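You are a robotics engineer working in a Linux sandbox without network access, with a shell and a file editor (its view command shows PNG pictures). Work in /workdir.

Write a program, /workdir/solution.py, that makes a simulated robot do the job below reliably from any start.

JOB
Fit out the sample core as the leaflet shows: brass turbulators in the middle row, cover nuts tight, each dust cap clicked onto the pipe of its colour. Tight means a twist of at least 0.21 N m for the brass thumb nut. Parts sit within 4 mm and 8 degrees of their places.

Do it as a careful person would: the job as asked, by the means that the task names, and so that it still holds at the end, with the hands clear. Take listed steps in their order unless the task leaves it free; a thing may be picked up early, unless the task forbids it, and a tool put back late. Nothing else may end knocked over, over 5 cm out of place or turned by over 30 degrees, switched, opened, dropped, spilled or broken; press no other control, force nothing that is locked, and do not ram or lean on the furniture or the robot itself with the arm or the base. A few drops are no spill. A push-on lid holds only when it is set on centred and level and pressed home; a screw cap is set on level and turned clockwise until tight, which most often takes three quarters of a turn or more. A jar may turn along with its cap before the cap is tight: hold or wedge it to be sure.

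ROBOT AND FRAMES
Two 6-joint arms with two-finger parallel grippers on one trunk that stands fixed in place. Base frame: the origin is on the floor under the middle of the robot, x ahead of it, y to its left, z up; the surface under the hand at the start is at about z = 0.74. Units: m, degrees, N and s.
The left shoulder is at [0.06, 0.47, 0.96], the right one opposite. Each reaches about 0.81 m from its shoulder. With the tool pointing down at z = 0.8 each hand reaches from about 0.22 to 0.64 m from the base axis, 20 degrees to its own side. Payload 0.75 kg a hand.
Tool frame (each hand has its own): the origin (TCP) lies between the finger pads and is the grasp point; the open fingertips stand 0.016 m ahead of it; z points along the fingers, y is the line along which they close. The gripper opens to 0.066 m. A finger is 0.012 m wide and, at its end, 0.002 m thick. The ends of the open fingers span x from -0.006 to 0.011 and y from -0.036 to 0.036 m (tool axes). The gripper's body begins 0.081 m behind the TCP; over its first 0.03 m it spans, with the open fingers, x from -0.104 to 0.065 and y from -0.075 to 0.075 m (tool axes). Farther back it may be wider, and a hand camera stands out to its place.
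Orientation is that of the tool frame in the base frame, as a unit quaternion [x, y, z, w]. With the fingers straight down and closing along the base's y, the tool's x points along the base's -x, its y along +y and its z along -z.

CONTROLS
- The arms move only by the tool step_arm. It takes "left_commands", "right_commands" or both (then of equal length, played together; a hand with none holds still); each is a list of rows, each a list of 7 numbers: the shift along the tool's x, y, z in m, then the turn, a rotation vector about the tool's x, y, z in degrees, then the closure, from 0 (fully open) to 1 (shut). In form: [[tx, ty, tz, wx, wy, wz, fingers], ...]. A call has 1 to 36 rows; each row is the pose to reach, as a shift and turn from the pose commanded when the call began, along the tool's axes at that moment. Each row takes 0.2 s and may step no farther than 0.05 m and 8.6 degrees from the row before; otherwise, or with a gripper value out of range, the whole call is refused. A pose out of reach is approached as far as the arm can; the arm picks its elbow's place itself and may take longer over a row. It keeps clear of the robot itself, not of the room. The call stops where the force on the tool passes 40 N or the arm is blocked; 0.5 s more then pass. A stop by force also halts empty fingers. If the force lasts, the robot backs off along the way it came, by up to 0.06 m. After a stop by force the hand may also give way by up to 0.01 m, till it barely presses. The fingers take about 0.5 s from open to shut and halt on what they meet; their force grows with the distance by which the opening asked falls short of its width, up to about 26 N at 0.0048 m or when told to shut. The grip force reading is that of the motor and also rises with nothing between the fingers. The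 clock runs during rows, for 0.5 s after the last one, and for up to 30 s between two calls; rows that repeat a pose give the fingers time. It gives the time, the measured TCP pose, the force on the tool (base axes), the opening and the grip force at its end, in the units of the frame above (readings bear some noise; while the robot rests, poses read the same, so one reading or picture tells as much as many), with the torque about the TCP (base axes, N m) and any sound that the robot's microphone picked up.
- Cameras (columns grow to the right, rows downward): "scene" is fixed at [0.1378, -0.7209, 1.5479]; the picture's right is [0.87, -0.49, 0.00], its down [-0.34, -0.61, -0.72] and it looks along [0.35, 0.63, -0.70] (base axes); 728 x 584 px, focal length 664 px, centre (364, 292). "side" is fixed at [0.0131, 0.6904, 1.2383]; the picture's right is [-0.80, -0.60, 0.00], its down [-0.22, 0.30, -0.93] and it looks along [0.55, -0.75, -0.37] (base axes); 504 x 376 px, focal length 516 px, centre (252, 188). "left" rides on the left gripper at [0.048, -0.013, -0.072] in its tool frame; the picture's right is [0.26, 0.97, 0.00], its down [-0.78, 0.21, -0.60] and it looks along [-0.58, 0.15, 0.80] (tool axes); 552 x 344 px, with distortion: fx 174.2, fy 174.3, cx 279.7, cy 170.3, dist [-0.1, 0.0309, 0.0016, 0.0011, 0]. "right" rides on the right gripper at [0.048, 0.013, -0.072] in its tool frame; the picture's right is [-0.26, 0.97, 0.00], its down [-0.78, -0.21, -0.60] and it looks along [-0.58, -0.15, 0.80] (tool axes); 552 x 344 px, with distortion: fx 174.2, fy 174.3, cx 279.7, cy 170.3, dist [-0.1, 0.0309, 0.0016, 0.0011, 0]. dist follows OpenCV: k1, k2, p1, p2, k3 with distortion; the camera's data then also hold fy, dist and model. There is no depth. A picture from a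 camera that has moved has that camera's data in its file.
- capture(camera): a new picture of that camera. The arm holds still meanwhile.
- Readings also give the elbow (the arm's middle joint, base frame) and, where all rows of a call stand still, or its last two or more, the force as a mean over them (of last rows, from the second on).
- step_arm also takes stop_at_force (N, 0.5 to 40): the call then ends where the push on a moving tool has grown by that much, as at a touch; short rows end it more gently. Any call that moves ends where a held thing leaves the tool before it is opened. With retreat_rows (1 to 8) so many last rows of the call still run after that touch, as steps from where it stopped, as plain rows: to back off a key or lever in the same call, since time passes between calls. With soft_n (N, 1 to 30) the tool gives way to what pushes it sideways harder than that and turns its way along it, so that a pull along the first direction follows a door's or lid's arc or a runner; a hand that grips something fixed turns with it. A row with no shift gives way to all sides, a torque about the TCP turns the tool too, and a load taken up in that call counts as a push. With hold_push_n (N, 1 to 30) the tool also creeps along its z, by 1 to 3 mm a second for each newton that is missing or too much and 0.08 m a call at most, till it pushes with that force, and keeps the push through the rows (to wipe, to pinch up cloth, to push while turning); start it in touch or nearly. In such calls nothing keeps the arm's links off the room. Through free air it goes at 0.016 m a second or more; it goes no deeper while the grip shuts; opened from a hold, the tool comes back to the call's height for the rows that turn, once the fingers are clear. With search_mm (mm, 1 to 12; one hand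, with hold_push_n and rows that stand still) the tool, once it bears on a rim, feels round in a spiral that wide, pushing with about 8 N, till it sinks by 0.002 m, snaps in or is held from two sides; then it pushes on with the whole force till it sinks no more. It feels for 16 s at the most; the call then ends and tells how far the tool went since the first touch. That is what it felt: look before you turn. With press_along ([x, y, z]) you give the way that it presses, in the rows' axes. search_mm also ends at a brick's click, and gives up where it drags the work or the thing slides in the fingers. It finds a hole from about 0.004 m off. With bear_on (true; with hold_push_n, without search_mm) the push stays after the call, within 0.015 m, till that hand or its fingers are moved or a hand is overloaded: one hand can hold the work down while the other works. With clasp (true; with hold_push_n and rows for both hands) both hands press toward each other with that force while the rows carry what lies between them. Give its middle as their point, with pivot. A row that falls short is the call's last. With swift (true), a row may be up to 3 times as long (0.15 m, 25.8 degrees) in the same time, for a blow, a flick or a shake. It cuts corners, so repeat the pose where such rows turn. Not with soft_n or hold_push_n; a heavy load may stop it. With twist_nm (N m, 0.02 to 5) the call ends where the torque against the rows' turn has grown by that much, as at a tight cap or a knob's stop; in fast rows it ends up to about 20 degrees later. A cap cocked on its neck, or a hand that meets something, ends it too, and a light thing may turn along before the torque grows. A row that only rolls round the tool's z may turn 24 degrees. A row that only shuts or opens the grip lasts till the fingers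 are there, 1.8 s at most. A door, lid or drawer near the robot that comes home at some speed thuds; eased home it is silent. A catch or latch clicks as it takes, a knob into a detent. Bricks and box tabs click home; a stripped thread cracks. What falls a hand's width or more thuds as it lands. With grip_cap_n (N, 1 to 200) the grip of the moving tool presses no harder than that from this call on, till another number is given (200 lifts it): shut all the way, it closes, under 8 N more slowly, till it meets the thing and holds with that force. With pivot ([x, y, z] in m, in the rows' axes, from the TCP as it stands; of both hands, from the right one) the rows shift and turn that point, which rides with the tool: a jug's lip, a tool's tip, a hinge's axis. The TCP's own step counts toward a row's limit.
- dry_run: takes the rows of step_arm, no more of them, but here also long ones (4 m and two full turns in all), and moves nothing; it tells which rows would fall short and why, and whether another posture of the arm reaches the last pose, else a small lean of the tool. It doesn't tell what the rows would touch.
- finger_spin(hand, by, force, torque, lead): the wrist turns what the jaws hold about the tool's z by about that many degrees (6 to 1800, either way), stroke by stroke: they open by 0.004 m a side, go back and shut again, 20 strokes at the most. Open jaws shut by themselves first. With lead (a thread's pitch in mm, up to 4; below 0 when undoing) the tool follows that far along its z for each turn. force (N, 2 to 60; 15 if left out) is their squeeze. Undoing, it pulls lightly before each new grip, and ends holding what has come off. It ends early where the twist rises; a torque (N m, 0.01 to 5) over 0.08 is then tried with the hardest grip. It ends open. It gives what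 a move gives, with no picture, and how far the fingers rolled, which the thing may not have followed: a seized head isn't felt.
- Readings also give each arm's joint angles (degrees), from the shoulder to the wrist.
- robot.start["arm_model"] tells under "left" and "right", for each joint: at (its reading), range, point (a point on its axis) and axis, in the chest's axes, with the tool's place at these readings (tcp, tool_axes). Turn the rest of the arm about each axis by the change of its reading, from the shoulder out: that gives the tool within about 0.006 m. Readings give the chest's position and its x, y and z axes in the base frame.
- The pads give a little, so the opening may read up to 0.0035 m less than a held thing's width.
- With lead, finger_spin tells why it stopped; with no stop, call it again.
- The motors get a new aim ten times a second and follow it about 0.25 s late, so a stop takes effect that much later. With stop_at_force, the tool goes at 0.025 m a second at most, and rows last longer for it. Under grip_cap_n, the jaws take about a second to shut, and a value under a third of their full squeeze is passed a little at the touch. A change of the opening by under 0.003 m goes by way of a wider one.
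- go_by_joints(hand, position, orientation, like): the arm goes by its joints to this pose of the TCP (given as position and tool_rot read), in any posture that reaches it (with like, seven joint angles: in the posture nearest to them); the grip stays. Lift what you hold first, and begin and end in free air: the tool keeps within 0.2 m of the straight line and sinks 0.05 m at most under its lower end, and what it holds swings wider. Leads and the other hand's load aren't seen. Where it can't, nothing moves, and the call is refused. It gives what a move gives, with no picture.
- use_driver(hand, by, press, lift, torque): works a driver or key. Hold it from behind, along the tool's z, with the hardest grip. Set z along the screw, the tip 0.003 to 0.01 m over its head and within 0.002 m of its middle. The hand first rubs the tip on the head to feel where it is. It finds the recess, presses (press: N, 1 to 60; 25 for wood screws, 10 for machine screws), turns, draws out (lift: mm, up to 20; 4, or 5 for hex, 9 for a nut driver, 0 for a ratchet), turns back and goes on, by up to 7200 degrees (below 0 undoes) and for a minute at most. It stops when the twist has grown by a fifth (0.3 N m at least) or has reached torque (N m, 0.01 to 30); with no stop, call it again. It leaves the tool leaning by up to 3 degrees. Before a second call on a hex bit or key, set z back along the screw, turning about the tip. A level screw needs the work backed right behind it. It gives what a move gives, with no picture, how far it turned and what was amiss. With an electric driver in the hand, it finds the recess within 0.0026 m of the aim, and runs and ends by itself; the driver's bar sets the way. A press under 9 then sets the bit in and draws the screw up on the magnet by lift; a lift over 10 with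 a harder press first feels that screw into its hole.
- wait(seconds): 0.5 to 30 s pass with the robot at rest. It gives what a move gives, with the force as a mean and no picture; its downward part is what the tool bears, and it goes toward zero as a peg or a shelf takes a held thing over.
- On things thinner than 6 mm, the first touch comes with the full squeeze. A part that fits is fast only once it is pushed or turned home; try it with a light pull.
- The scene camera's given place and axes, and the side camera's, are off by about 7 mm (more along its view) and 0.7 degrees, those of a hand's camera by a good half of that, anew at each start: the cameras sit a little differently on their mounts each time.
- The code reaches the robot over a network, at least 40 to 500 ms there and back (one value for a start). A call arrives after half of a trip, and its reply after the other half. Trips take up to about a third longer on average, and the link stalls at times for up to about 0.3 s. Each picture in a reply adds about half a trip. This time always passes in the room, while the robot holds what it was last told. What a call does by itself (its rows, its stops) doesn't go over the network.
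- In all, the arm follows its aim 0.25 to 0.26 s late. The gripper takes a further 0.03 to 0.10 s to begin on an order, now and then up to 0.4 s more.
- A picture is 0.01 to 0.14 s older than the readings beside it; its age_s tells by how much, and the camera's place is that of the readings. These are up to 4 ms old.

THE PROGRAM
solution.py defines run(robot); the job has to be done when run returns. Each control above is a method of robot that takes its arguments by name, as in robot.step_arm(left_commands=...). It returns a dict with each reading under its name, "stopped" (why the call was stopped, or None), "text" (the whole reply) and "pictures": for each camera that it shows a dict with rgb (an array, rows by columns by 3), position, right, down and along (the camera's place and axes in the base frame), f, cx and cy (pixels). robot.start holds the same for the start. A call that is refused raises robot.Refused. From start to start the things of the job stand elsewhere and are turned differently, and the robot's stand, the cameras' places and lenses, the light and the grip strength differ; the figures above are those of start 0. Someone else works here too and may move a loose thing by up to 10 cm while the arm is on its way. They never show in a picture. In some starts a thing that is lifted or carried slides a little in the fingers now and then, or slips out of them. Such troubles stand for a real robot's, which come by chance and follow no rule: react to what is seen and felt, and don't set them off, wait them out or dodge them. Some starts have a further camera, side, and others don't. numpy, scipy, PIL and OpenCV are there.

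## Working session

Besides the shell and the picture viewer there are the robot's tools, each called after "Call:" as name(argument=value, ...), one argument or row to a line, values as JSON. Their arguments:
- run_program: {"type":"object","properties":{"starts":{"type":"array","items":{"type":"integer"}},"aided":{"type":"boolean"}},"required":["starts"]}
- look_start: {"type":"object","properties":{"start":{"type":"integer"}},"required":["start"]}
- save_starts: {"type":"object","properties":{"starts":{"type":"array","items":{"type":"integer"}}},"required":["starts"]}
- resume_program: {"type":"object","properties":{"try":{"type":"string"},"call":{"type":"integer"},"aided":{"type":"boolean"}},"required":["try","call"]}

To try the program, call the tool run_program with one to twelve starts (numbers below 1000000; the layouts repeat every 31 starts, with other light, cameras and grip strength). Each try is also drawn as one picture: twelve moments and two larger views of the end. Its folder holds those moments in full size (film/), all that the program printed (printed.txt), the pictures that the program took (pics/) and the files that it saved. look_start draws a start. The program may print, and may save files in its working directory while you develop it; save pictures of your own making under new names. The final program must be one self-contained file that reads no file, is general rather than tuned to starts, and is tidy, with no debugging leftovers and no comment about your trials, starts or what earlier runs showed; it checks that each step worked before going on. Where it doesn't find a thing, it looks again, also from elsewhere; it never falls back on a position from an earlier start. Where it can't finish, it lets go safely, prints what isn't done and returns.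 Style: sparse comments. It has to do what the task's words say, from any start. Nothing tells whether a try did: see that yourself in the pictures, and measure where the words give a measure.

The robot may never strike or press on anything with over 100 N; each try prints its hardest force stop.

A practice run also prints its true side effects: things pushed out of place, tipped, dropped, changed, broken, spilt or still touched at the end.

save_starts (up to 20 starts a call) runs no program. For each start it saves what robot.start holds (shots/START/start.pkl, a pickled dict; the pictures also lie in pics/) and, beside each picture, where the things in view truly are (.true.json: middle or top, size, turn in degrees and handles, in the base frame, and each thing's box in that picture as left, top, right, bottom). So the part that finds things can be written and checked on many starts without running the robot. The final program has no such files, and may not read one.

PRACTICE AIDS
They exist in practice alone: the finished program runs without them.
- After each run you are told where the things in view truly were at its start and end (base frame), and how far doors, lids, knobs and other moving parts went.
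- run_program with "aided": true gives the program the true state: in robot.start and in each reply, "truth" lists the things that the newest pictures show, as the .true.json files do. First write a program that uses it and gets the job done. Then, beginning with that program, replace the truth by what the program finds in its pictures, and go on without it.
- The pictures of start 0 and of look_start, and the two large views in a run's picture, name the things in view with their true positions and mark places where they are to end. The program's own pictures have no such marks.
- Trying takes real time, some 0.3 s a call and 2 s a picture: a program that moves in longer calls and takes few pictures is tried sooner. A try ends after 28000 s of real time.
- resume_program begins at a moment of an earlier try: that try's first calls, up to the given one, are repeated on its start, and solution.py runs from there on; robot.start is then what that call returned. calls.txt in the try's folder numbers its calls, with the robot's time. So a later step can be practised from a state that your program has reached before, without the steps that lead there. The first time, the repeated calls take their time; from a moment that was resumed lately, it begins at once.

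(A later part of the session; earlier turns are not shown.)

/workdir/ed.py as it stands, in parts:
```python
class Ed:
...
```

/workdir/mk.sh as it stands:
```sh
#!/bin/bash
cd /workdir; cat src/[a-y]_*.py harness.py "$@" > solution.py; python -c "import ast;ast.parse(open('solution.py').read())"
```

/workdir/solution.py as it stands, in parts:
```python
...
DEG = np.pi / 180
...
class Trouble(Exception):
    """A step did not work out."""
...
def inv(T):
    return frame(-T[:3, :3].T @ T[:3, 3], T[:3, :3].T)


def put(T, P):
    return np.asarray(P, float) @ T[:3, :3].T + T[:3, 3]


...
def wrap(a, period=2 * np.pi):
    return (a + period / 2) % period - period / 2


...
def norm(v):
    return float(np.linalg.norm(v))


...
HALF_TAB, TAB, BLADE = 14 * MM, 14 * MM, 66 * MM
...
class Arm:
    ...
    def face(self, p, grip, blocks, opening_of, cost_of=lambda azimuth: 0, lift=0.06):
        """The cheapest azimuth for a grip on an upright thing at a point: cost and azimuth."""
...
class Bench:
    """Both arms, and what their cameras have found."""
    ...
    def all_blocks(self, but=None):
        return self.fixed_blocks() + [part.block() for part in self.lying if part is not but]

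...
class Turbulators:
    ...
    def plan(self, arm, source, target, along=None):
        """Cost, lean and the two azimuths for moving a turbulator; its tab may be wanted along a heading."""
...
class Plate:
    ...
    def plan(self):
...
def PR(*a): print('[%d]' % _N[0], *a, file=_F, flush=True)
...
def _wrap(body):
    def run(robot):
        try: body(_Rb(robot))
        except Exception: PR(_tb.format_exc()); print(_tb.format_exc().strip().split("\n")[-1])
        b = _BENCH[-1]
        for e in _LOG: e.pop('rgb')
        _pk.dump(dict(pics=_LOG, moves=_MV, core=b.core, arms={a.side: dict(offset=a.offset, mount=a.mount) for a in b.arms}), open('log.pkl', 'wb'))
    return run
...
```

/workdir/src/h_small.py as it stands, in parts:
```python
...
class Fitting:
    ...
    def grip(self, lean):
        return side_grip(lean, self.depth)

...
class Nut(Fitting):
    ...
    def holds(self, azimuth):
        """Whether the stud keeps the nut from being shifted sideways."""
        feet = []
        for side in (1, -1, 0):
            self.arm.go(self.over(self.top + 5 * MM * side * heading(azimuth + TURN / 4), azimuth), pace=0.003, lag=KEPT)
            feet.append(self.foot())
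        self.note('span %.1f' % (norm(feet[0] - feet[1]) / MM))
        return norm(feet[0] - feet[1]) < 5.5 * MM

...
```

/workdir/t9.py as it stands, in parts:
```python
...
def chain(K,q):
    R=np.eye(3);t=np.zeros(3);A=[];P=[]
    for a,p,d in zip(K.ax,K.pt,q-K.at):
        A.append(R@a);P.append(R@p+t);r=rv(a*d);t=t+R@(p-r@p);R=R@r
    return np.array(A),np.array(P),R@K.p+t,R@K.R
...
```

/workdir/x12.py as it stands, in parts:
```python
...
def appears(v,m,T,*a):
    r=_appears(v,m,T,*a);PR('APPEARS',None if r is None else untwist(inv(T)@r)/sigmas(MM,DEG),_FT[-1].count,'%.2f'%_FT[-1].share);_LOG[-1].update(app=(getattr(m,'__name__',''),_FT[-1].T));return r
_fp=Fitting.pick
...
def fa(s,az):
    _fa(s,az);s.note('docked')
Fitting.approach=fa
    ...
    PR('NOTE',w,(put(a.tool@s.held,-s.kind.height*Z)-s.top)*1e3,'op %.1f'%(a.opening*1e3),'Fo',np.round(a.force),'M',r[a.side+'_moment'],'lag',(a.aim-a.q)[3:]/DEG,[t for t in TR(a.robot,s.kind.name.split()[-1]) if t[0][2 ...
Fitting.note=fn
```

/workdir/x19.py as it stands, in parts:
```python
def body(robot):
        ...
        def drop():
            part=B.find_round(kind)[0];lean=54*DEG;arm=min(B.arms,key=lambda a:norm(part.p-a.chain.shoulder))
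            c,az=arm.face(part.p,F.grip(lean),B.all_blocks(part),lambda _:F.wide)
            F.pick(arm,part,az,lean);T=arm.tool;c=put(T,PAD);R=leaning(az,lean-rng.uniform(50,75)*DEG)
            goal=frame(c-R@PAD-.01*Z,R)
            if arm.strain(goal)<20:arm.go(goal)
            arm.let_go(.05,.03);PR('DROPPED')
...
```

```bash
cd /workdir; cat src/e_bench.py src/f_turb.py
```

```text
# ---------------------------------------------------------------- finding things

def viewpoint(point, distance, azimuth, lean, roll=0.0):
    """The tool's pose that shows a point in the clear part of the hand camera's picture."""
    R = leaning(azimuth, lean) @ rot(Z * roll)
    return frame(point - R @ (np.array([0.048, 0, -0.072]) + distance * unit(np.array([-0.17, 0, 1]))), R)


class Bench:
    """Both arms, and what their cameras have found."""

    def __init__(self, robot):
        self.robot = robot
        self.left, self.right = self.arms = [Arm(robot, "left"), Arm(robot, "right")]
        self.survey = Survey(self.arms)
        self.rack = self.busy = None
        self.lying, self.standing = [], []
        self.wanted = [THUMB_NUT, THUMB_NUT, RED_CAP, BLUE_CAP]
        self.floor = SHEET + STUD + 0.014

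    @property
    def core(self):
        return self.survey.core

    def park(self, arm):
        azimuth = -arm.sign * 12 * DEG
        home = frame(arm.chain.shoulder + 0.33 * heading(azimuth) + 0.03 * Z, leaning(azimuth, 10 * DEG))
        arm.travel(home, self.floor + 0.01)

    def call_on(self, arm):
        """Gives the bench to one arm; the other stands back."""
        for other in self.arms:
            if other is not arm and self.busy in (other, None):
                self.park(other)
        self.busy = arm

    def free_hand(self):
        """Puts back what the working hand still holds, opens it and raises it."""
        arm = self.busy
        if len(arm.load) and arm.spans(arm.width):
            with contextlib.suppress(Trouble):
                arm.travel(shifted(arm.source, 0.08 * Z), self.floor)
                arm.go(arm.source, pace=0.008)
        with contextlib.suppress(Trouble):
            arm.let_go(min(arm.width + 0.016, OPEN), 0.03)

    def persist(self, step, patience=8):
        """Does a step, and begins it anew after a mishap; a part that only got away is worth more tries."""
        while True:
            try:
                return step()
            except (Trouble, self.robot.Refused) as trouble:
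                self.free_hand()
                patience -= 1 if isinstance(trouble, Slipped) else 3
                if patience <= 0:
                    raise Trouble(trouble) from trouble
                print("Trying again:", trouble)

    def regard(self, arm, point, distance, swing=0.0, lean=30 * DEG, roll=0.0):
        """Takes a picture of a point, leaning farther where the arm is too short."""
        self.call_on(arm)
        while True:
            goal = viewpoint(point, distance, arm.bearing(point) + swing, lean, roll)
            if arm.stretch(goal) < STRETCH - 0.01:
                break
            lean, distance = min(lean + 2 * DEG, 50 * DEG), distance + 4 * MM
        arm.travel(shifted(goal, max(0.0, self.floor - arm.lowest(goal)) * Z), self.floor)
        return arm.look()

    def sight_fingers(self, arm, view):
        view.hidden, hidden = np.zeros_like(view.hidden), view.hidden
        model, T = fingers_model(arm.opening), inv(arm.mount_read)
        doubt = np.r_[3 * MM, 3 * MM, 4 * MM, [0.4 * DEG] * 3]
        fit = refine(view, model, search(view, model, T, np.diag(doubt), 1.2 * MM), 3 * doubt, prior=T)
        view.hidden = hidden
        if fit.share > 0.8:
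            self.survey.add(arm, None, fit)
        return fit.share > 0.8

    def sight_core(self, arm, view, places=None, swing=0.0):
        fits = []
        for place in places or [self.core]:
            T = inv(view.pose) @ place
            if swing:
                T = search(view, core_model, T, spread(T, sigmas(swing / 8, DEG), swing), 3 * MM)
            fits.append(refine(view, core_model, T, sigmas(0.02, 10 * DEG), (4, 2.5, 1.5) if swing else (2.5, 1.5)))
        fit = max(fits, key=lambda f: f.count)
        if fit.count < 110 or fit.share < 0.6:
            return False
        if self.core is None:
            place = view.pose @ fit.T
            self.survey.core = flat([*place[:2, 3], SHEET], yaw_of(place))
        self.survey.add(arm, view.q, fit)
        view.pose = arm.chain.forward(view.q + arm.offset)[0] @ arm.mount
        return True

    def calibrate(self, arm):
        ahead = np.array([0.56, 0.0, SHEET])
        for distance, shift, swing in ((0.28, 0, 0), (0.34, 0.12, 15), (0.34, -0.12, -15), (0.42, 0, 0)):
            centre = ahead + shift * Y if self.core is None else self.core[:3, 3]
            view = self.regard(arm, centre, distance, swing * DEG, 33 * DEG)
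            self.sight_fingers(arm, view)
            places = scan(view, core_model, centre, (0.16, 0.2), np.arange(-24, 25, 4) * DEG, keep=3)
            if self.sight_core(arm, view, places, 3 * DEG):
                break
        else:
            raise Trouble("the core is not in sight")
        seen = 0
        for n, (distance, swing, lean, roll) in enumerate((
                (0.2, 0, 38, 0), (0.21, 32, 28, 0), (0.24, 30, 42, -28), (0.33, 0, 45, 30), (0.26, -10, 15, -25),
                (0.21, -32, 28, 0), (0.22, -30, 44, 25), (0.18, 0, 30, 0))):
            view = self.regard(arm, self.core[:3, 3], distance, swing * DEG, lean * DEG, roll * DEG)
            if n % 3 == 0:
                self.sight_fingers(arm, view)
            seen += self.sight_core(arm, view, swing=(2 if n < 4 else 0.7) * DEG)
        if seen < 5:
            raise Trouble("the %s arm could not be calibrated" % arm.side)

    def fixed_blocks(self):
        core = self.core
        blocks = [block(core, HALF_SHEET, 0)]
        blocks += [block(core @ frame(stud), (0, 0), STUD, 4 * MM) for stud in STUDS]
        blocks += [block(core @ frame(pipe), (0, 0), 0, 9 * MM) for pipe in PIPES]
        blocks += [block(core @ frame((0.16 + d) * X + 0.04 * Y), (0.06, 0.14), 1.85 * d) for d in (0.015, 0.04, 0.07)]
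        return blocks + self.standing + ([] if self.rack is None else [block(self.rack, HALF_RACK, 0)])

    def all_blocks(self, but=None):
        return self.fixed_blocks() + [part.block() for part in self.lying if part is not but]

    def remember(self, part):
        self.lying = [other for other in self.lying
                      if norm(other.p - part.p) > 0.018 and (other.kind is not part.kind or part.kind is THUMB_NUT)] + [part]

    def spot_rounds(self, view, centre, half):
        """Notes the nuts and caps that a picture shows on the table, beside those that are known there."""
        for kind in dict.fromkeys(self.wanted):
            for spot in spots(view, kind.hue, np.r_[centre[:2], TABLE + 8 * MM], half):
                if gaps(spot[None] + 0.03 * Z, self.all_blocks(), False)[0] > 5 * MM and kind.colours(view, spot):
                    part = Loose(kind, spot).sight(view, 18)
                    if part:
                        self.remember(part)

    def find_rounds(self):
        """Looks over the table until all the nuts and caps that are still wanted are known."""
        for arm, x, y in ((self.right, -0.15, -0.06), (self.right, -0.1, -0.24), (self.left, -0.15, 0.08),
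                          (self.right, -0.26, -0.2), (self.left, -0.26, 0), (self.right, 0.02, -0.2),
                          (self.left, 0, 0.18), (self.right, -0.1, -0.4), (self.left, -0.2, 0.25)):
            known = [part.kind for part in self.lying]
            if all(known.count(kind) >= self.wanted.count(kind) for kind in self.wanted):
                break
            centre = np.r_[put(self.core, [x, y, 0])[:2], TABLE]
            self.spot_rounds(self.regard(arm, centre, 0.27, lean=14 * DEG), centre, (0.22, 0.26))

    def find_round(self, kind):
        self.find_rounds()
        parts = [part for part in self.lying if part.kind is kind]
        if not parts:
            raise Trouble("no %s is in sight" % kind.name)
        return parts

    def examine(self, part):
        """Makes sure how a fallen part lies, by a close look at one of its ends."""
        def askance(azimuth):
            return 6 * np.sin(azimuth - part.yaw) ** 2 * (part.turns == 1)

        options = [(*arm.face(part.p, pose, self.all_blocks(), lambda _: OPEN, askance), arm, pose) for arm in self.arms
                   for lean in np.array([30, 15, 45]) * DEG for pose in [viewpoint(0 * Z, 0.15, 0, lean)]]
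        cost, azimuth, arm, pose = min(options, key=lambda option: option[0] + (option[2] is not self.busy))
        if cost == np.inf:
            return part
        self.call_on(arm)
        arm.travel(flat(part.p, azimuth) @ pose, self.floor)
        return self.confirm(part, arm.look(), False)

    def confirm(self, part, view, unchanged):
        """Notes how a picture shows a known part."""
        self.lying.remove(part)
        seen = part.sight(view, 8)
        if seen:
            self.remember(seen)
        if not seen or unchanged and not seen.lies_like(part):
            raise Slipped("the %s is not as it was seen" % part.kind.name)
        return seen

    def free_place(self, blocks):
        """The roomiest place on the table that both arms reach."""
        places = np.array([(x, y, TABLE) for x in np.arange(0.33, 0.46, 0.02) for y in np.arange(-0.12, 0.13, 0.02)])
        far = [max(norm((place - arm.chain.shoulder)[:2]) for arm in self.arms) for place in places]
        return places[np.argmax(np.minimum(gaps(places, blocks, False), 0.08) - 0.5 * np.maximum(far, 0.57))]

    def pipe_for(self, kind):
        """The pipe that belongs to a cap, by the coloured band on either pipe."""
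        for swing in np.array([0, 25, -25]) * DEG:
            for arm, (pipe, other) in ((self.left, PIPES), (self.right, PIPES[::-1]))[::1 if self.busy is self.left else -1]:
                p = put(self.core, pipe - BAND * Z)
                view = self.regard(arm, p, 0.2, swing * arm.sign, 35 * DEG)
                facing = p + PIPE_RADIUS * unit((view.pose[:3, 3] - p) * (X + Y))
                band = tone(view, facing + np.linspace(-3 * MM, 3 * MM, 7)[:, None] * Z)
                if band is not None and abs(band[RED] - band[BLUE]) > 0.6:
                    return pipe if (band[RED] > band[BLUE]) == (kind is RED_CAP) else other
        raise Trouble("the pipes' colours are not in sight")

    def find_rack(self):
        arm, guess = self.left, np.array([0.49, 0.24, SHEET])
        for shift, distance in ((0, 0.26), (0.07 * Y, 0.3), (-0.07 * X, 0.3), (0.07 * X, 0.34)):
            view = self.regard(arm, guess + shift, distance, 10 * DEG, 28 * DEG)
            places = scan(view, rack_model, guess, (0.17, 0.18), np.arange(-56, 57, 4) * DEG, keep=3)
            fits = [refine(view, rack_model, inv(view.pose) @ T, sigmas(4 * MM, 2 * DEG) * (1, 1, 0.3, 0.1, 0.1, 1))
                    for T in places]
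            fit = max(fits, key=lambda f: f.count)
            if fit.count > 130 and fit.share > 0.6:
                self.rack = levelled(view.pose @ fit.T)
                view = self.face_rack()
                if view:
                    return view
        raise Trouble("the rack is not in sight")

    def face_rack(self):
        """Looks at the tabs' faces, and makes sure of the rack's place."""
        swing = np.clip(yaw_of(self.rack) - self.left.bearing(self.rack[:3, 3]), -35 * DEG, 35 * DEG)
        view = self.regard(self.left, self.rack[:3, 3], 0.21, swing, 38 * DEG)
        fit = refine(view, rack_model, inv(view.pose) @ self.rack, sigmas(2 * MM, DEG) * (1, 1, 1, 0.1, 0.1, 1))
        if fit.count > 160 and fit.share > 0.62:
            self.rack = levelled(view.pose @ fit.T)
            return view


# ---------------------------------------------------------------- turbulators

TIP_GAP = 3.5 * MM
DROPS = np.array([1, 7, 13, 21, 30]) * MM
FLOOR = SHEET + STUD + 0.014
LEANS = [float(lean) for lean in np.arange(6, 67, 3) * DEG]


class Hole:
    """A hole of the rack or the core, and the turbulator that hangs in it."""

    def __init__(self, p, metal=None, yaw=0.0):
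        self.p, self.metal, self.yaw = p, metal, yaw

    def block(self):
        return block(flat(self.p, self.yaw), (HALF_TAB - 2 * MM, 0), TAB, 3 * MM)


@functools.cache
def tab_grip(lean):
    """The tool's pose on a tab that lies along x, in the frame of its hole."""
    R = leaning(0, lean)
    P = hand_cloud(0.0, 1)[0]
    low = (P[P[:, 2] > 0] @ R.T)[:, 2].min()
    return frame(-(R @ PINCH) * (X + Y) + (TIP_GAP - low) * Z, R)


def straddle(skew):
    """The opening that clears a tab which lies askew between the fingers."""
    return 14 * MM + 18 * MM * np.tan(abs(skew))


class Turbulators:
    def __init__(self, bench):
        self.bench = bench
        self.slots = []
        self.tubes = [Hole(put(bench.core, tube)) for tube in TUBES]
        self.along = yaw_of(bench.core) + 90 * DEG

    def read_rack(self):
        view, rack = self.bench.find_rack(), self.bench.rack
        self.slots = [Hole(put(rack, slot), yaw=yaw_of(rack) - 90 * DEG) for slot in SLOTS]
        wood = tone(view, put(rack, [(x, y, 0) for x in np.linspace(-0.085, 0.085, 12) for y in (-0.063, 0.063)]))
        face = np.array([(0, y, z) for y in np.linspace(-8, 8, 5) for z in (7, 9, 11)]) * MM
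        for hole, slot in zip(self.slots, SLOTS):
            seen = tone(view, put(rack, slot + face))
            if seen is not None:
                light, yellow = (seen - wood)[[LIGHT, YELLOW]]
                hole.metal = "brass" if yellow > 0.17 else "steel" if max(abs(light), -2 * yellow) > 0.2 else None
        metals = [slot.metal for slot in self.slots]
        if metals.count("brass") < len(MIDDLE_ROW) or metals.count("steel") < len(BACK_ROW + FRONT_ROW):
            raise Trouble("not all turbulators are in sight")

    def blocks(self, near, but=None):
        return self.bench.fixed_blocks() + [hole.block() for hole in self.slots + self.tubes
                                            if hole.metal and hole is not but and norm(hole.p - near) < 0.19]

    def plan(self, arm, source, target, along=None):
        """Cost, lean and the two azimuths for moving a turbulator; its tab may be wanted along a heading."""
        def skew(azimuth):
            return wrap(azimuth - source.yaw, np.pi)

        def pick_cost(azimuth):
            return (skew(azimuth) / (22 * DEG)) ** 2 if abs(skew(azimuth)) < 42 * DEG else np.inf

        def place_cost(azimuth):
            if along is None:
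                return (wrap(azimuth - self.along, np.pi) / (80 * DEG)) ** 2
            return (wrap(azimuth - along, np.pi) / (35 * DEG)) ** 2

        plans = []
        around_source, around_target = self.blocks(source.p), self.blocks(target.p, source)
        for lean in LEANS[3:]:
            grip = tab_grip(lean)
            second, place = min((arm.face(target.p + drop * Z, grip, around_target, lambda _: 8 * MM,
                                          lambda a: place_cost(a) + drop / 0.01, 0.11 - drop) for drop in DROPS[2::2]),
                                key=lambda option: option[0])
            if second < np.inf:
                first, pick = arm.face(source.p, grip, around_source, lambda a: straddle(skew(a)), pick_cost, 0.11)
                plans.append((first + second + (lean / (50 * DEG)) ** 2, lean, pick, place))
        return min(plans, key=lambda plan: plan[0], default=(np.inf,))

    def pick(self, arm, hole, lean, azimuth):
        """Draws a turbulator from its hole and gives its pose in the tool's frame."""
        goal = flat(hole.p, azimuth) @ tab_grip(lean)
        arm.travel(shifted(goal, 0.024 * Z), FLOOR, straddle(wrap(azimuth - hole.yaw, np.pi)))
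        arm.settle(put(inv(goal), hole.p), hole.p, np.array([17, 11, 4, 0]) * MM, 0.8 * MM, 2)
        held = arm.take(flat(hole.p, azimuth), [-BLADE * Z], MM)
        hole.yaw = azimuth
        arm.creep((BLADE + 0.012) * Z, pace=0.012, hold=0)
        return frame(held[:3, 3] * (X + Z), rot(Y * np.arctan2(held[0, 2], held[2, 2])))

    def in_hand(self, arm, held, doubt):
        """Where the blade hangs now; None if the hand is empty."""
        view = arm.look()
        for sigma in (doubt, 3 * doubt):
            T, clear = match(view, blade_model, inv(arm.mount) @ held @ frame(-3 * MM * Z),
                             np.array([1.2 * sigma, 0.4, 4, 0.3, sigma, 0.5]) * sigmas(MM, DEG), 0.7 * MM, int(300 * sigma))
            if clear > 0.56:
                return arm.mount @ T

    def insert(self, arm, hole, held, azimuth):
        """Lowers the held turbulator into a hole as far as there is room for the hand, and lets go."""
        def at(height):
            return flat(hole.p + height * Z, azimuth) @ inv(held)

        blocks = self.blocks(hole.p)
        drop = min(DROPS[::-1], key=lambda h: arm.strain(at(h)) + arm.crowding(at(h), 8 * MM, blocks) + h / 0.01)
        arm.travel(at(BLADE + 0.018), FLOOR)
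        for attempt in range(4):
            seen = self.in_hand(arm, held, 1 + 2 * min(attempt, 1))
            held = held if seen is None else seen
            tip = put(held, -BLADE * Z)
            if tilt_of(arm.tool @ held) > 3 * DEG:
                arm.travel(at(BLADE + 0.018), SHEET + 0.01)
            arm.settle(tip, hole.p, np.array([10, 5]) * MM, 1.0 * MM, 2)
            for depth in np.linspace(12 * MM, BLADE - drop, 3):
                arm.creep(hole.p - depth * Z - put(arm.tool, tip), pace=0.008)
                sunk = hole.p[2] - put(arm.tool, tip)[2]
                if arm.stopped or sunk < depth - 6 * MM:
                    break
            if sunk > 24 * MM:
                return arm.let_go(8 * MM, 0.03)
            arm.go(shifted(arm.tool, (sunk + 0.018) * Z), pace=0.012)
        raise Trouble("a turbulator does not go in")

    def shows_tab(self, view, hole, around=12):
        """Whether a picture shows a tab in a hole; notes how it is turned."""
        yaws = hole.yaw + np.arange(-around, around + 1, 24) * DEG
        T, clear = max((match(view, tab_model, inv(view.pose) @ flat(hole.p, yaw),
                              np.array([1, 1, 0.5, 0.5, 0.5, 8]) * sigmas(MM, DEG), 0.8 * MM, 100) for yaw in yaws),
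                       key=lambda found: found[1])
        if clear > 0.6:
            hole.yaw = yaw_of(view.pose @ T)
        return clear > 0.6

    def filled(self, hole):
        """Looks for a tab in a hole, from several sides if need be."""
        arms = self.bench.arms if hole in self.tubes else [self.bench.left]
        return any(self.shows_tab(self.bench.regard(arm, hole.p, 0.15, swing * DEG), hole, 84)
                   for arm in arms for swing in (0, -25, 25))

    def move(self, arm, source, target, along=None):
        metal, begun = source.metal, []

        def attempt():
            if begun:
                target.metal, source.metal = (metal if self.filled(hole) else None for hole in (target, source))
                if target.metal and not source.metal:
                    return
            if target.metal or not source.metal:
                raise Trouble("a %s turbulator is lost" % metal)
            cost, *plan = self.plan(arm, source, target, along)
            if cost == np.inf:
                raise Trouble("a turbulator is out of reach")
            begun.append(plan)
            self.carry(arm, source, target, *plan)

        self.bench.persist(attempt)

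    def carry(self, arm, source, target, lean, first, second):
        self.bench.call_on(arm)
        held = self.pick(arm, source, lean, first)
        metal, source.metal = source.metal, None
        self.insert(arm, target, held, second)
        target.metal, target.yaw = metal, second

    def route(self, tube, row, metal):
        """The moves that fill a tube; what the left arm cannot reach it leaves in a nearer tube for the right one."""
        left, right = self.bench.arms
        sources = [slot for slot in self.slots if slot.metal == metal]
        if not sources:
            raise Trouble("no %s turbulator is left" % metal)

        def fetch(target, along=None):
            return min(((self.plan(left, slot, target, along), (left, slot, target, along)) for slot in sources),
                       key=lambda option: option[0][0])

        plan, leg = fetch(tube)
        routes = [(plan[0], [leg])]
        stops = [stop for stop in self.tubes if not stop.metal and stop is not tube
                 and (stop in row or (stop in self.tubes[4:7]) != (metal == "brass"))]
        for stop in stops if plan[0] > 9 else []:
            first, leg = fetch(stop, right.bearing(stop.p))
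            if first[0] < np.inf:
                second = self.plan(right, Hole(stop.p, metal, first[3]), tube)
                routes.append((0.6 * (first[0] + second[0]) + (2 if stop in row else 4), [leg, (right, stop, tube)]))
        cost, route = min(routes, key=lambda option: option[0])
        if cost == np.inf:
            raise Trouble("a tube is out of reach")
        return route

    def fill(self, row, metal):
        for tube in row:
            for leg in self.route(tube, row, metal):
                self.move(*leg)
        view = self.bench.regard(self.bench.left, np.mean([tube.p for tube in row], 0), 0.16)
        if not all(self.shows_tab(view, tube) or self.filled(tube) for tube in row):
            raise Trouble("a tube is seen to be empty")

    def fit(self):
        self.bench.persist(self.read_rack)
        for row, metal in ((self.tubes[:4], "steel"), (self.tubes[4:7], "brass"), (self.tubes[7:], "steel")):
            self.fill(row, metal)
        self.bench.standing += [tube.block() for tube in self.tubes]
```

```bash
cd /workdir; cat src/g_plates.py; tail -20 runs/036_start1/log.txt; cat x18.py
```

```text
# ---------------------------------------------------------------- gasket and cover

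LYING = np.array([1, 1, 0.3, 0.1, 0.1, 1])


def tip_grip(point, azimuth, lean, depth):
    """The tool's pose with the pads over a point and the fingertips this far below it."""
    return flat(point - (depth + TIP_GAP) * Z, azimuth) @ tab_grip(lean)


class Plate:
    """A part that goes over the two studs; its frame is in its top face, with the holes on y."""

    def __init__(self, bench):
        self.bench, self.arm = bench, bench.right
        self.T = self.held = None
        self.holes = np.array(STUDS) - self.thick * Z
        self.underside = np.array([(x, y, -self.thick) for x in np.linspace(-0.061, 0.061, 9)
                                   for y in np.linspace(-0.1, 0.1, 15)])

    def fit_lying(self, view, places):
        fits = [refine(view, self.model, inv(view.pose) @ T, sigmas(4 * MM, 2 * DEG) * LYING) for T in places]
        fit = max(fits, key=lambda f: f.count)
        return levelled(view.pose @ fit.T) if fit.count > 90 and fit.share > 0.68 else None

    def find(self):
        guess = put(self.bench.core, self.near) * (X + Y) + self.rest * Z if self.T is None else self.T[:3, 3]
        for shift, distance in ((0, 0.26), (-0.08 * Y, 0.3), (0.08 * Y, 0.3), (-0.08 * X, 0.33), (0.08 * X, 0.33)):
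            view = self.bench.regard(self.arm, guess + shift, distance)
            T = self.fit_lying(view, scan(view, self.model, guess, (0.2, 0.2), np.arange(-90, 90, 4) * DEG, keep=3))
            if T is not None:
                self.T = flat([*T[:2, 3], self.rest], wrap(yaw_of(T), np.pi))
                return
        raise Trouble("the %s is not in sight" % self.name)

    def drawn_in(self, T):
        """The shift toward the shoulder after which the arm can raise the part."""
        inward = -heading(self.arm.bearing(T[:3, 3]))
        return next(s * inward for s in np.arange(0, 0.4, 0.01)
                    if self.arm.burden(shifted(T, s * inward), self.weight) < LIFTABLE or not self.weight)

    def plan(self):
        arm, place = self.arm, self.bench.core @ frame(self.seat * Z)
        options = [(np.inf, None)]
        for cost, grip in self.grips():
            T = self.T @ grip
            cost += arm.strain(T) + arm.strain(shifted(place @ grip, (STUD + 0.012) * Z))
            if cost < np.inf:
                near = shifted(T, self.drawn_in(T))
                cost += arm.strain(near) + 0.3 * arm.strain(shifted(near, 0.1 * Z)) + apart(T, near, 0.05, 1)
                options.append((cost, grip))
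        cost, grip = min(options, key=lambda option: option[0])
        if cost == np.inf:
            raise Trouble("the %s is out of reach" % self.name)
        return grip

    def draw_in(self):
        """Slides the held part nearer, along a free lane; to get there, the elbow lifts it aside."""
        arm, blocks, lanes = self.arm, self.bench.all_blocks(), []
        shift = self.drawn_in(arm.tool)
        for turn in np.arange(0, -45, -3) * DEG:
            swing = flat(arm.chain.shoulder, turn) @ frame(-arm.chain.shoulder)
            swept = [put(swing @ shifted(self.T, t * shift), self.underside) for t in np.linspace(0 if turn else 0.3, 1, 6)]
            lanes.append((min(gaps(np.vstack(swept) + 9 * MM * Z, blocks).min(), 7 * MM) + 0.002 * turn, turn, swing))
        _, turn, swing = max(lanes, key=lambda lane: lane[0])
        down = arm.tool
        if turn:
            arm.weight, up = self.weight, arm.hoisted(down, 0.028)
            arm.go(up, pace=0.006)
            arm.follow([arm.q - t * np.eye(6)[0] for t in steps_to(-turn, 2 * DEG)], lag=KEPT)
            arm.weight = 0.0
            arm.go(swing @ down, pace=0.005)
        arm.go(swing @ shifted(down, shift), pace=0.008)
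        arm.source = arm.tool

    def pick(self):
        arm = self.arm
        self.bench.find_rounds()
        self.find()
        grip = self.plan()
        arm.travel(shifted(self.T @ grip, 0.05 * Z), FLOOR, self.width + 0.016)
        T = appears(arm.look(), self.model, self.T)
        if T is None:
            raise Slipped("the %s has moved" % self.name)
        self.T = levelled(T)
        arm.dock(self.T @ grip, [PINCH], np.array([30, 16, 6, 0]) * MM, 0.8 * MM, 2)
        self.held = arm.take(self.T, self.underside, self.width)
        if norm(self.drawn_in(arm.tool)):
            self.draw_in()
        arm.weight = self.weight
        arm.go(shifted(arm.tool, 0.05 * Z), pace=0.01)

    def in_hand(self):
        """How the part lies in the fingers now."""
        view, T, sigma = self.arm.look(), inv(self.arm.mount) @ self.held, sigmas(2 * MM, 2 * DEG)
        fit = refine(view, self.held_model, T, sigma, (6, 4, 3, 2, 1.5))
        if fit.share < 0.65:
            moved = search(view, self.held_model, T, np.diag(sigma), 1.5 * MM)
            fit = max(fit, refine(view, self.held_model, moved, sigma, (3, 2, 1.5)), key=lambda f: f.count)
        return self.arm.mount @ fit.T if fit.share > 0.45 else self.held

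    def depth(self):
        """How far the higher of the two holes has come down its stud."""
        self.held = self.in_hand()
        return STUD - put(inv(self.bench.core) @ self.arm.tool @ self.held, self.holes)[:, 2].max() - self.hollow

    def at_depth(self, depth, wobble=np.eye(4)):
        return self.bench.core @ frame((STUD + self.thick - self.hollow - depth) * Z) @ wobble @ inv(self.held)

    def thread(self):
        """Lowers the part over the studs, circling lightly and ever wider while it rests on them."""
        arm = self.arm
        for heights, within in ((np.arange(self.hollow + 13 * MM, 8 * MM, -5 * MM), MM), (np.array([6, 4, 2]) * MM, 0.5 * MM)):
            self.held = self.in_hand()
            arm.dock(self.at_depth(0), put(self.held, self.holes), heights, within, 2)
        turns = np.linspace(0, 4 * np.pi, 21)
        for n, radius in enumerate(np.array([0, 2, 3, 4, 2.5, 5, 3.5, 6, 4.5, 7]) * MM):
            depth = (5 + min(n, 0.5 * n + 1)) * MM
            arm.go(*[self.at_depth(depth, flat(size * heading(a + n), 5 * size * np.sin((1.5 + n % 2) * a)))
                     for a, size in zip(turns, radius * np.sin(turns / 4) ** 2) if radius or not a], pace=0.003, lag=KEPT)
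            if self.depth() > 4.2 * MM:
                arm.go(self.at_depth(self.release), pace=0.004, lag=KEPT)
                if self.depth() > self.release - 7 * MM:
                    return True
        return False

    def fit(self):
        arm = self.arm
        self.pick()
        self.held = self.in_hand()
        over = self.at_depth(-0.02 - self.hollow)
        arm.travel(shifted(over, 0.01 * Z - 0.2 * Y - 0.03 * X), over[2, 3] - arm.tool[2, 3] + arm.lowest(arm.tool))
        arm.go(shifted(over, -2 * MM * heading(arm.bearing(over[:3, 3]))), pace=0.025)
        threaded = self.thread()
        arm.let_go(self.width + 0.008, 0.05)
        if not threaded:
            raise Trouble("the %s does not go over the studs" % self.name)


class Gasket(Plate):
    name, near, rest, weight = "gasket", np.array([-0.09, -0.28, 0]), TABLE + STAND + GASKET, 0.0
    thick = seat = GASKET
    width = HALF_SHEET[1] - HALF_WINDOW[1]
    model = held_model = staticmethod(gasket_model)
    hollow, release = 0.0, 22 * MM

    def grips(self):
        for along in np.array([0, -12, -24, -36]) * MM:
            for lean in np.arange(0, 53, 3) * DEG:
                yield ((along / 0.03) ** 2 + (lean / (40 * DEG)) ** 2,
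                       tip_grip(np.array([along, self.width / 2 - HALF_SHEET[1], 0]), 0, lean, 7 * MM))

    def fit(self):
        super().fit()
        self.bench.standing.append(block(self.T, (0.069, 0.057), -GASKET))


class Cover(Plate):
    name, near, rest, weight = "cover", np.array([0.12, -0.28, 0]), TABLE + COVER, 0.45
    thick, seat = COVER, GASKET + COVER
    width = 2 * NOZZLE_RADIUS
    model = staticmethod(cover_model)
    held_model = staticmethod(functools.partial(cover_model, hue=ANY))
    hollow, release = 20.5 * MM, 16 * MM

    def grips(self):
        for azimuth in np.arange(-10, 81, 5) * DEG:
            for lean in np.arange(15, 59, 3) * DEG:
                yield (lean / (40 * DEG)) ** 2, tip_grip(5 * MM * heading(azimuth) * np.sin(lean), azimuth, lean, -5 * MM)

    def fit(self):
        super().fit()
        top = self.bench.core @ frame(self.seat * Z)
        self.bench.standing += [block(top, HALF_COVER, 0), block(top, (0, 0), NOZZLE, NOZZLE_RADIUS)]
        self.bench.floor = top[2, 3] + NOZZLE + 0.014
[55] SIGHT red cap [390.02  -3.74] d 0.25 [47 31 -5  3  1 -9  9  7  9 -1] t0 yaw -0 [-1.35 -1.11] [([388, -9, 748], -151.0, 0)]
[55] SIGHT blue cap [482.02 152.26] d 0.36 [47 31 31 33 35 35 29 47 47 29] t0 yaw -0 [-1.36 -2.94] []
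[55] SIGHT blue cap [628.02 -99.74] d 0.35 [-27 -41 -15  -9  -5  -5   1  -9  -9  -5] None []
[55] Traceback (most recent call last):
  File "solution.py", line 2066, in run
    try: body(_Rb(robot))
         ~~~~^^^^^^^^^^^^
  File "solution.py", line 2148, in body
    B.persist(drop);B.persist(right);PR('RIGHTED',TR(robot,kind.name.split()[-1]))
    ~~~~~~~~~^^^^^^
  File "solution.py", line 1117, in persist
    return step()
  File "solution.py", line 2143, in drop
    F.pick(arm,part,az,lean);T=arm.tool;c=put(T,PAD);R=leaning(az,lean-rng.uniform(50,75)*DEG)
    ~~~~~~^^^^^^^^^^^^^^^^^^
  File "solution.py", line 2092, in fp
    PR('PICK',s.kind.name,arm.side,p.p*1e3,'t%d yaw %.0f lean %.0f az %.0f'%(p.turns,p.yaw/DEG,lean/DEG,az/DEG));_fp(s,arm,p,az,lean)
                                                                                                        ~~^~~~
TypeError: unsupported operand type(s) for /: 'NoneType' and 'float'

def TY(rb,p):
    return [(np.round(np.array(t['centre'])*1e3).astype(int).tolist(),t['yaw'],t['tilt']) for t in (rb.truth or []) if 'turb' in t['name'] and norm(np.array(t['centre'][:2])-p[:2])<.02]
def ODD(rb):
    return [(t['name'][:11],np.round(np.array(t['centre'])*1e3).astype(int).tolist(),t['yaw'],t['tilt']) for t in (rb.truth or []) if t['tilt']>3]
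_mv=Turbulators.move
def mv(s,arm,a,b,plan):
    H=s.slots+s.tubes;PR('MOVE',arm.side,H.index(a),H.index(b)-12,a.metal,'%.1f'%plan[0],np.array(plan[1:])/DEG,'skew %.0f'%(wrap(plan[2]-a.yaw,np.pi)/DEG));_mv(s,arm,a,b,plan)
Turbulators.move=mv
_tih=Turbulators.in_hand
def tih(s,arm,held,d):
    h=_tih(s,arm,held,d);PR('BLADE',None if h is None else (put(inv(held)@h,-BLADE*Z)+BLADE*Z)*1e3,'%.2f'%_CL[-1],'op %.1f'%(arm.opening*1e3),ODD(arm.robot));_LOG[-1].update(held=held);return h
Turbulators.in_hand=tih
_CL=[];_match=match
def match(*a):
    r=_match(*a);_CL.append(r[1]);return r
def lost(B,e):
    a=B.busy;PR('LOST',repr(e),a.tool[:3,3]*1e3);a.let_go(.03,.03);a.look();B.robot.capture(camera='scene');PR('  odd',ODD(B.robot))
def fill(s,row,metal):
    B=s.bench
    for tube in row:
        for n in range(2):
            try:
                for leg in s.route(tube,row,metal):s.move(*leg)
                break
            except Slipped as e:
                lost(B,e);B.call_on(B.left);s.read_rack(B.face_rack() or B.left.look());PR('rack',[h.metal for h in s.slots],ODD(B.robot))
                B.regard(B.left,B.core[:3,3],.2);PR('  odd',ODD(B.robot))
            except Trouble as e:
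                lost(B,e);break
    c=np.mean([h.p for h in row],0);B.regard(B.busy,c,.16,0,30*DEG);_LOG[-1].update(row=[(h.p,h.yaw,h.metal) for h in s.tubes])
    PR('ROW',[(round(h.yaw/DEG),TY(B.robot,h.p)) for h in row])
Turbulators.fill=fill
def body(robot):
    B=Bench(robot);L,R=B.arms
    B.calibrate(R);B.calibrate(L)
    PR('core',untwist(B.core)/sigmas(MM,DEG))
    T=Turbulators(B);PR('rack',untwist(B.rack)/sigmas(MM,DEG),[h.metal for h in T.slots])
    T.run()
    B.standing+=[h.block() for h in T.tubes if h.metal]
    PR(B.find_rounds([THUMB_NUT,THUMB_NUT,RED_CAP,BLUE_CAP]),[(k.name,p*1e3) for k,p in B.lying])
    steps=[P(B).fit for P in(Gasket,Cover)]+[Nut(B,THUMB_NUT,s+STUD*Z).fit for s in STUDS[::-1]]+[Cap(B,k,p).fit for k,p in zip((RED_CAP,BLUE_CAP),PIPES)]
    for n,step in enumerate(steps):
        try: B.persist(step);PR('DONE',n)
        except Trouble as e:
            print('failed',n,e);lost(B,e)
            if n<2:break
        if n in(0,1):B.regard(B.busy,B.core[:3,3],.22);PR('  odd',ODD(robot))
    for a in B.arms:B.regard(a,B.core[:3,3],.22)
    B.park(B.busy)
run=_wrap(body)
```

```bash
cd /workdir; sed -i "s/self\.note('/self.dbg('/" src/h_small.py; sed -i "s/s\.note('docked')/s.dbg('docked')/; s/Fitting\.note=fn/Fitting.dbg=fn/" x12.py
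cat > clean.sh <<'E'
#!/bin/bash
cd /workdir; cat src/[a-y]_*.py | grep -v "self\.dbg(" > solution.py; python -c "import ast;ast.parse(open('solution.py').read())"
E
chmod +x clean.sh
python - <<'E'
from ed import Ed
with Ed('/workdir/x19.py') as e:
    pass
E
cat ed.py
python - <<'E'
s=open('/workdir/x19.py').read()
s=s.replace("""lean=54*DEG;arm=min(B.arms,key=lambda a:norm(part.p-a.chain.shoulder))
            c,az=arm.face(part.p,F.grip(lean),B.all_blocks(part),lambda _:F.wide)
""","""c,az,arm,lean=min(((*a.face(part.p+kind.wall/2*Z,F.grip(l),B.all_blocks(part),lambda _:F.wide),a,l) for a in B.arms for l in(54*DEG,45*DEG)),key=lambda o:o[0])
            if c==np.inf:raise Trouble('no drop')
""").replace("[0];c,az","[0];c,az")
open('/workdir/x19.py','w').write(s)
E
cat > x20.py <<'E'
def TY(rb,p):
    return [(np.round(np.array(t['centre'])*1e3).astype(int).tolist(),t['yaw'],t['tilt']) for t in (rb.truth or []) if 'turb' in t['name'] and norm(np.array(t['centre'][:2])-p[:2])<.02]
def ODD(rb):
    return [(t['name'][:11],np.round(np.array(t['centre'])*1e3).astype(int).tolist(),t['yaw'],t['tilt']) for t in (rb.truth or []) if t['tilt']>3]
_mv=Turbulators.carry
def mv(s,arm,a,b,*plan):
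    H=s.slots+s.tubes;PR('MOVE',arm.side,H.index(a),H.index(b)-12,a.metal,np.array(plan)/DEG,'skew %.0f'%(wrap(plan[1]-a.yaw,np.pi)/DEG));_mv(s,arm,a,b,*plan)
Turbulators.carry=mv
_tih=Turbulators.in_hand
def tih(s,arm,held,d):
    h=_tih(s,arm,held,d);PR('BLADE',None if h is None else (put(inv(held)@h,-BLADE*Z)+BLADE*Z)*1e3,'%.2f'%_CL[-1],'op %.1f'%(arm.opening*1e3),ODD(arm.robot));_LOG[-1].update(held=held);return h
Turbulators.in_hand=tih
_CL=[];_match=match
def match(*a):
    r=_match(*a);_CL.append(r[1]);return r
_st=Turbulators.shows_tab
def st(s,v,hole,around=12):
    n=len(_CL);r=_st(s,v,hole,around);PR('TAB',(s.slots+s.tubes).index(hole)-12,r,'%.2f'%max(_CL[n:]));return r
Turbulators.shows_tab=st
_ps=Bench.persist
def ps(s,step,*a):
    r=_ps(s,step,*a)
    if getattr(step,'__name__','')=='fit':PR('DONE',type(step.__self__).__name__,'t',s.busy.reply['time_s'],ODD(s.robot))
    return r
Bench.persist=ps
_print=print
def print(*a,**k):
    _print(*a,**k)
    if not k:PR('PRINT',*a)
run=_wrap(run)
E
./mk.sh x12.py x19.py; sed -n 10,22p x19.py
```

```text
class Ed:
    def __init__(s,p):s.p='/workdir/src/'+p;s.s=open(s.p).read()
    def sub(s,a,b):
        assert s.s.count(a)==1,(s.s.count(a),a);s.s=s.s.replace(a,b);return s
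    def cut(s,a,b,new):
        i=s.s.index(a);j=s.s.index(b,i) if b else len(s.s);s.s=s.s[:i]+new+s.s[j:];return s
    def __enter__(s):return s
    def __exit__(s,t,*a):
        if t is None:open(s.p,'w').write(s.s)
        F.pick(plan[0],*plan[1]);F.put_down(*plan[2]);F.arm.look();PR('  truth',TR(robot,F.kind.name.split()[-1]));return plan[2][0]
    for kind in(RED_CAP,THUMB_NUT,BLUE_CAP,THUMB_NUT):
        F=Fitting(B,kind,PIPES[0]);F.depth=10.5*MM if kind is THUMB_NUT else 9*MM
        def right():
            while True:
                part=max(B.find_round(kind),key=lambda p:p.turns)
                if not part.turns:return
                part=B.examine(part)
                if part.turns:move(F,part)
        def drop():
            part=B.find_round(kind)[0];c,az,arm,lean=min(((*a.face(part.p+kind.wall/2*Z,F.grip(l),B.all_blocks(part),lambda _:F.wide),a,l) for a in B.arms for l in(54*DEG,45*DEG)),key=lambda o:o[0])
            if c==np.inf:raise Trouble('no drop')
            F.pick(arm,part,az,lean);T=arm.tool;c=put(T,PAD);R=leaning(az,lean-rng.uniform(50,75)*DEG)Traceback (most recent call last):
  File "<stdin>", line 2, in <module>
  File "/workdir/ed.py", line 2, in __init__
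    def __init__(s,p):s.p='/workdir/src/'+p;s.s=open(s.p).read()
                                                ~~~~^^^^^
FileNotFoundError: [Errno 2] No such file or directory: '/workdir/src//workdir/x19.py'
```

Call:
run_program(
  starts=[0,1],
  aided=true,
)

```text
start 0: the program ran to its end; ended at 251 s after 147 calls; force stops 0; side effects: none; picture: runs/037_start0/film.png
truly, at the start (base frame, m): steel turbulator middle [0.429, 0.25, 0.786], turned -86.0 degrees; steel turbulator middle [0.447, 0.172, 0.786], turned -77.0 degrees; steel turbulator middle [0.473, 0.261, 0.786], turned -68.0 degrees; steel turbulator middle [0.483, 0.222, 0.786], turned -86.0 degrees; steel turbulator middle [0.527, 0.232, 0.786], turned -77.0 degrees; steel turbulator middle [0.537, 0.194, 0.786], turned -68.0 degrees; steel turbulator middle [0.563, 0.282, 0.786], turned -86.0 degrees; steel turbulator middle [0.572, 0.243, 0.786], turned -77.0 degrees; brass turbulator middle [0.438, 0.211, 0.786], turned -68.0 degrees; brass turbulator middle [0.492, 0.183, 0.786], turned -86.0 degrees; brass turbulator middle [0.518, 0.271, 0.786], turned -77.0 degrees; header gasket middle [0.502, -0.328, 0.757], turned -75.0 degrees; header cover middle [0.675, -0.349, 0.765], turned -96.0 degrees; brass thumb nut middle [0.377, -0.04, 0.747], turned -120.0 degrees; brass thumb nut middle [0.282, -0.318, 0.747], turned -72.0 degrees; red dust cap middle [0.322, -0.043, 0.748], turned -20.0 degrees
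truly, at the end (base frame, m): steel turbulator middle [0.429, 0.25, 0.786], turned -86.0 degrees; steel turbulator middle [0.447, 0.172, 0.786], turned -77.0 degrees; steel turbulator middle [0.473, 0.261, 0.786], turned -68.0 degrees; steel turbulator middle [0.483, 0.222, 0.786], turned -86.0 degrees; steel turbulator middle [0.527, 0.232, 0.786], turned -77.0 degrees; steel turbulator middle [0.537, 0.194, 0.786], turned -68.0 degrees; steel turbulator middle [0.563, 0.282, 0.786], turned -86.0 degrees; steel turbulator middle [0.572, 0.243, 0.786], turned -77.0 degrees; brass turbulator middle [0.438, 0.211, 0.786], turned -68.0 degrees; brass turbulator middle [0.492, 0.183, 0.786], turned -86.0 degrees; brass turbulator middle [0.518, 0.271, 0.786], turned -77.0 degrees; header gasket middle [0.502, -0.328, 0.757], turned -75.0 degrees; header cover middle [0.675, -0.349, 0.765], turned -96.0 degrees; brass thumb nut middle [0.377, -0.041, 0.747], turned -121.0 degrees; brass thumb nut middle [0.323, -0.373, 0.747], turned 152.0 degrees; red dust cap middle [0.361, 0.024, 0.748], turned -29.0 degrees
Trying again: a joint would pass its limit

start 1: the program ran to its end; ended at 336 s after 193 calls; force stops 0; side effects: none; picture: runs/037_start1/film.png
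truly, at the start (base frame, m): steel turbulator middle [0.524, 0.37, 0.786], turned -126.0 degrees; steel turbulator middle [0.488, 0.299, 0.786], turned -117.0 degrees; steel turbulator middle [0.565, 0.349, 0.786], turned -108.0 degrees; steel turbulator middle [0.547, 0.314, 0.786], turned -126.0 degrees; steel turbulator middle [0.588, 0.293, 0.786], turned -117.0 degrees; steel turbulator middle [0.569, 0.257, 0.786], turned -108.0 degrees; steel turbulator middle [0.647, 0.307, 0.786], turned -126.0 degrees; steel turbulator middle [0.629, 0.272, 0.786], turned -117.0 degrees; brass turbulator middle [0.506, 0.335, 0.786], turned -108.0 degrees; brass turbulator middle [0.528, 0.278, 0.786], turned -126.0 degrees; brass turbulator middle [0.606, 0.328, 0.786], turned -117.0 degrees; header gasket middle [0.491, -0.239, 0.757], turned -97.0 degrees; header cover middle [0.691, -0.302, 0.765], turned -101.0 degrees; brass thumb nut middle [0.435, 0.08, 0.747], turned -119.0 degrees; brass thumb nut middle [0.474, 0.023, 0.747], turned -140.0 degrees; red dust cap middle [0.388, -0.009, 0.748], turned -151.0 degrees
truly, at the end (base frame, m): steel turbulator middle [0.524, 0.37, 0.786], turned -126.0 degrees; steel turbulator middle [0.488, 0.299, 0.786], turned -117.0 degrees; steel turbulator middle [0.565, 0.349, 0.786], turned -108.0 degrees; steel turbulator middle [0.547, 0.314, 0.786], turned -126.0 degrees; steel turbulator middle [0.588, 0.293, 0.786], turned -117.0 degrees; steel turbulator middle [0.569, 0.257, 0.786], turned -108.0 degrees; steel turbulator middle [0.647, 0.307, 0.786], turned -126.0 degrees; steel turbulator middle [0.629, 0.272, 0.786], turned -117.0 degrees; brass turbulator middle [0.506, 0.335, 0.786], turned -108.0 degrees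; brass turbulator middle [0.528, 0.278, 0.786], turned -126.0 degrees; brass turbulator middle [0.606, 0.328, 0.786], turned -117.0 degrees; header gasket middle [0.491, -0.239, 0.757], turned -97.0 degrees; header cover middle [0.691, -0.302, 0.765], turned -101.0 degrees; brass thumb nut middle [0.435, 0.079, 0.747], turned -119.0 degrees; brass thumb nut middle [0.474, 0.021, 0.747], turned -140.0 degrees; red dust cap middle [0.341, -0.017, 0.748], turned -12.0 degrees
Trying again: a joint would pass its limit
Trying again: a joint would pass its limit
Trying again: a joint would pass its limit
Trying again: a joint would pass its limit
```

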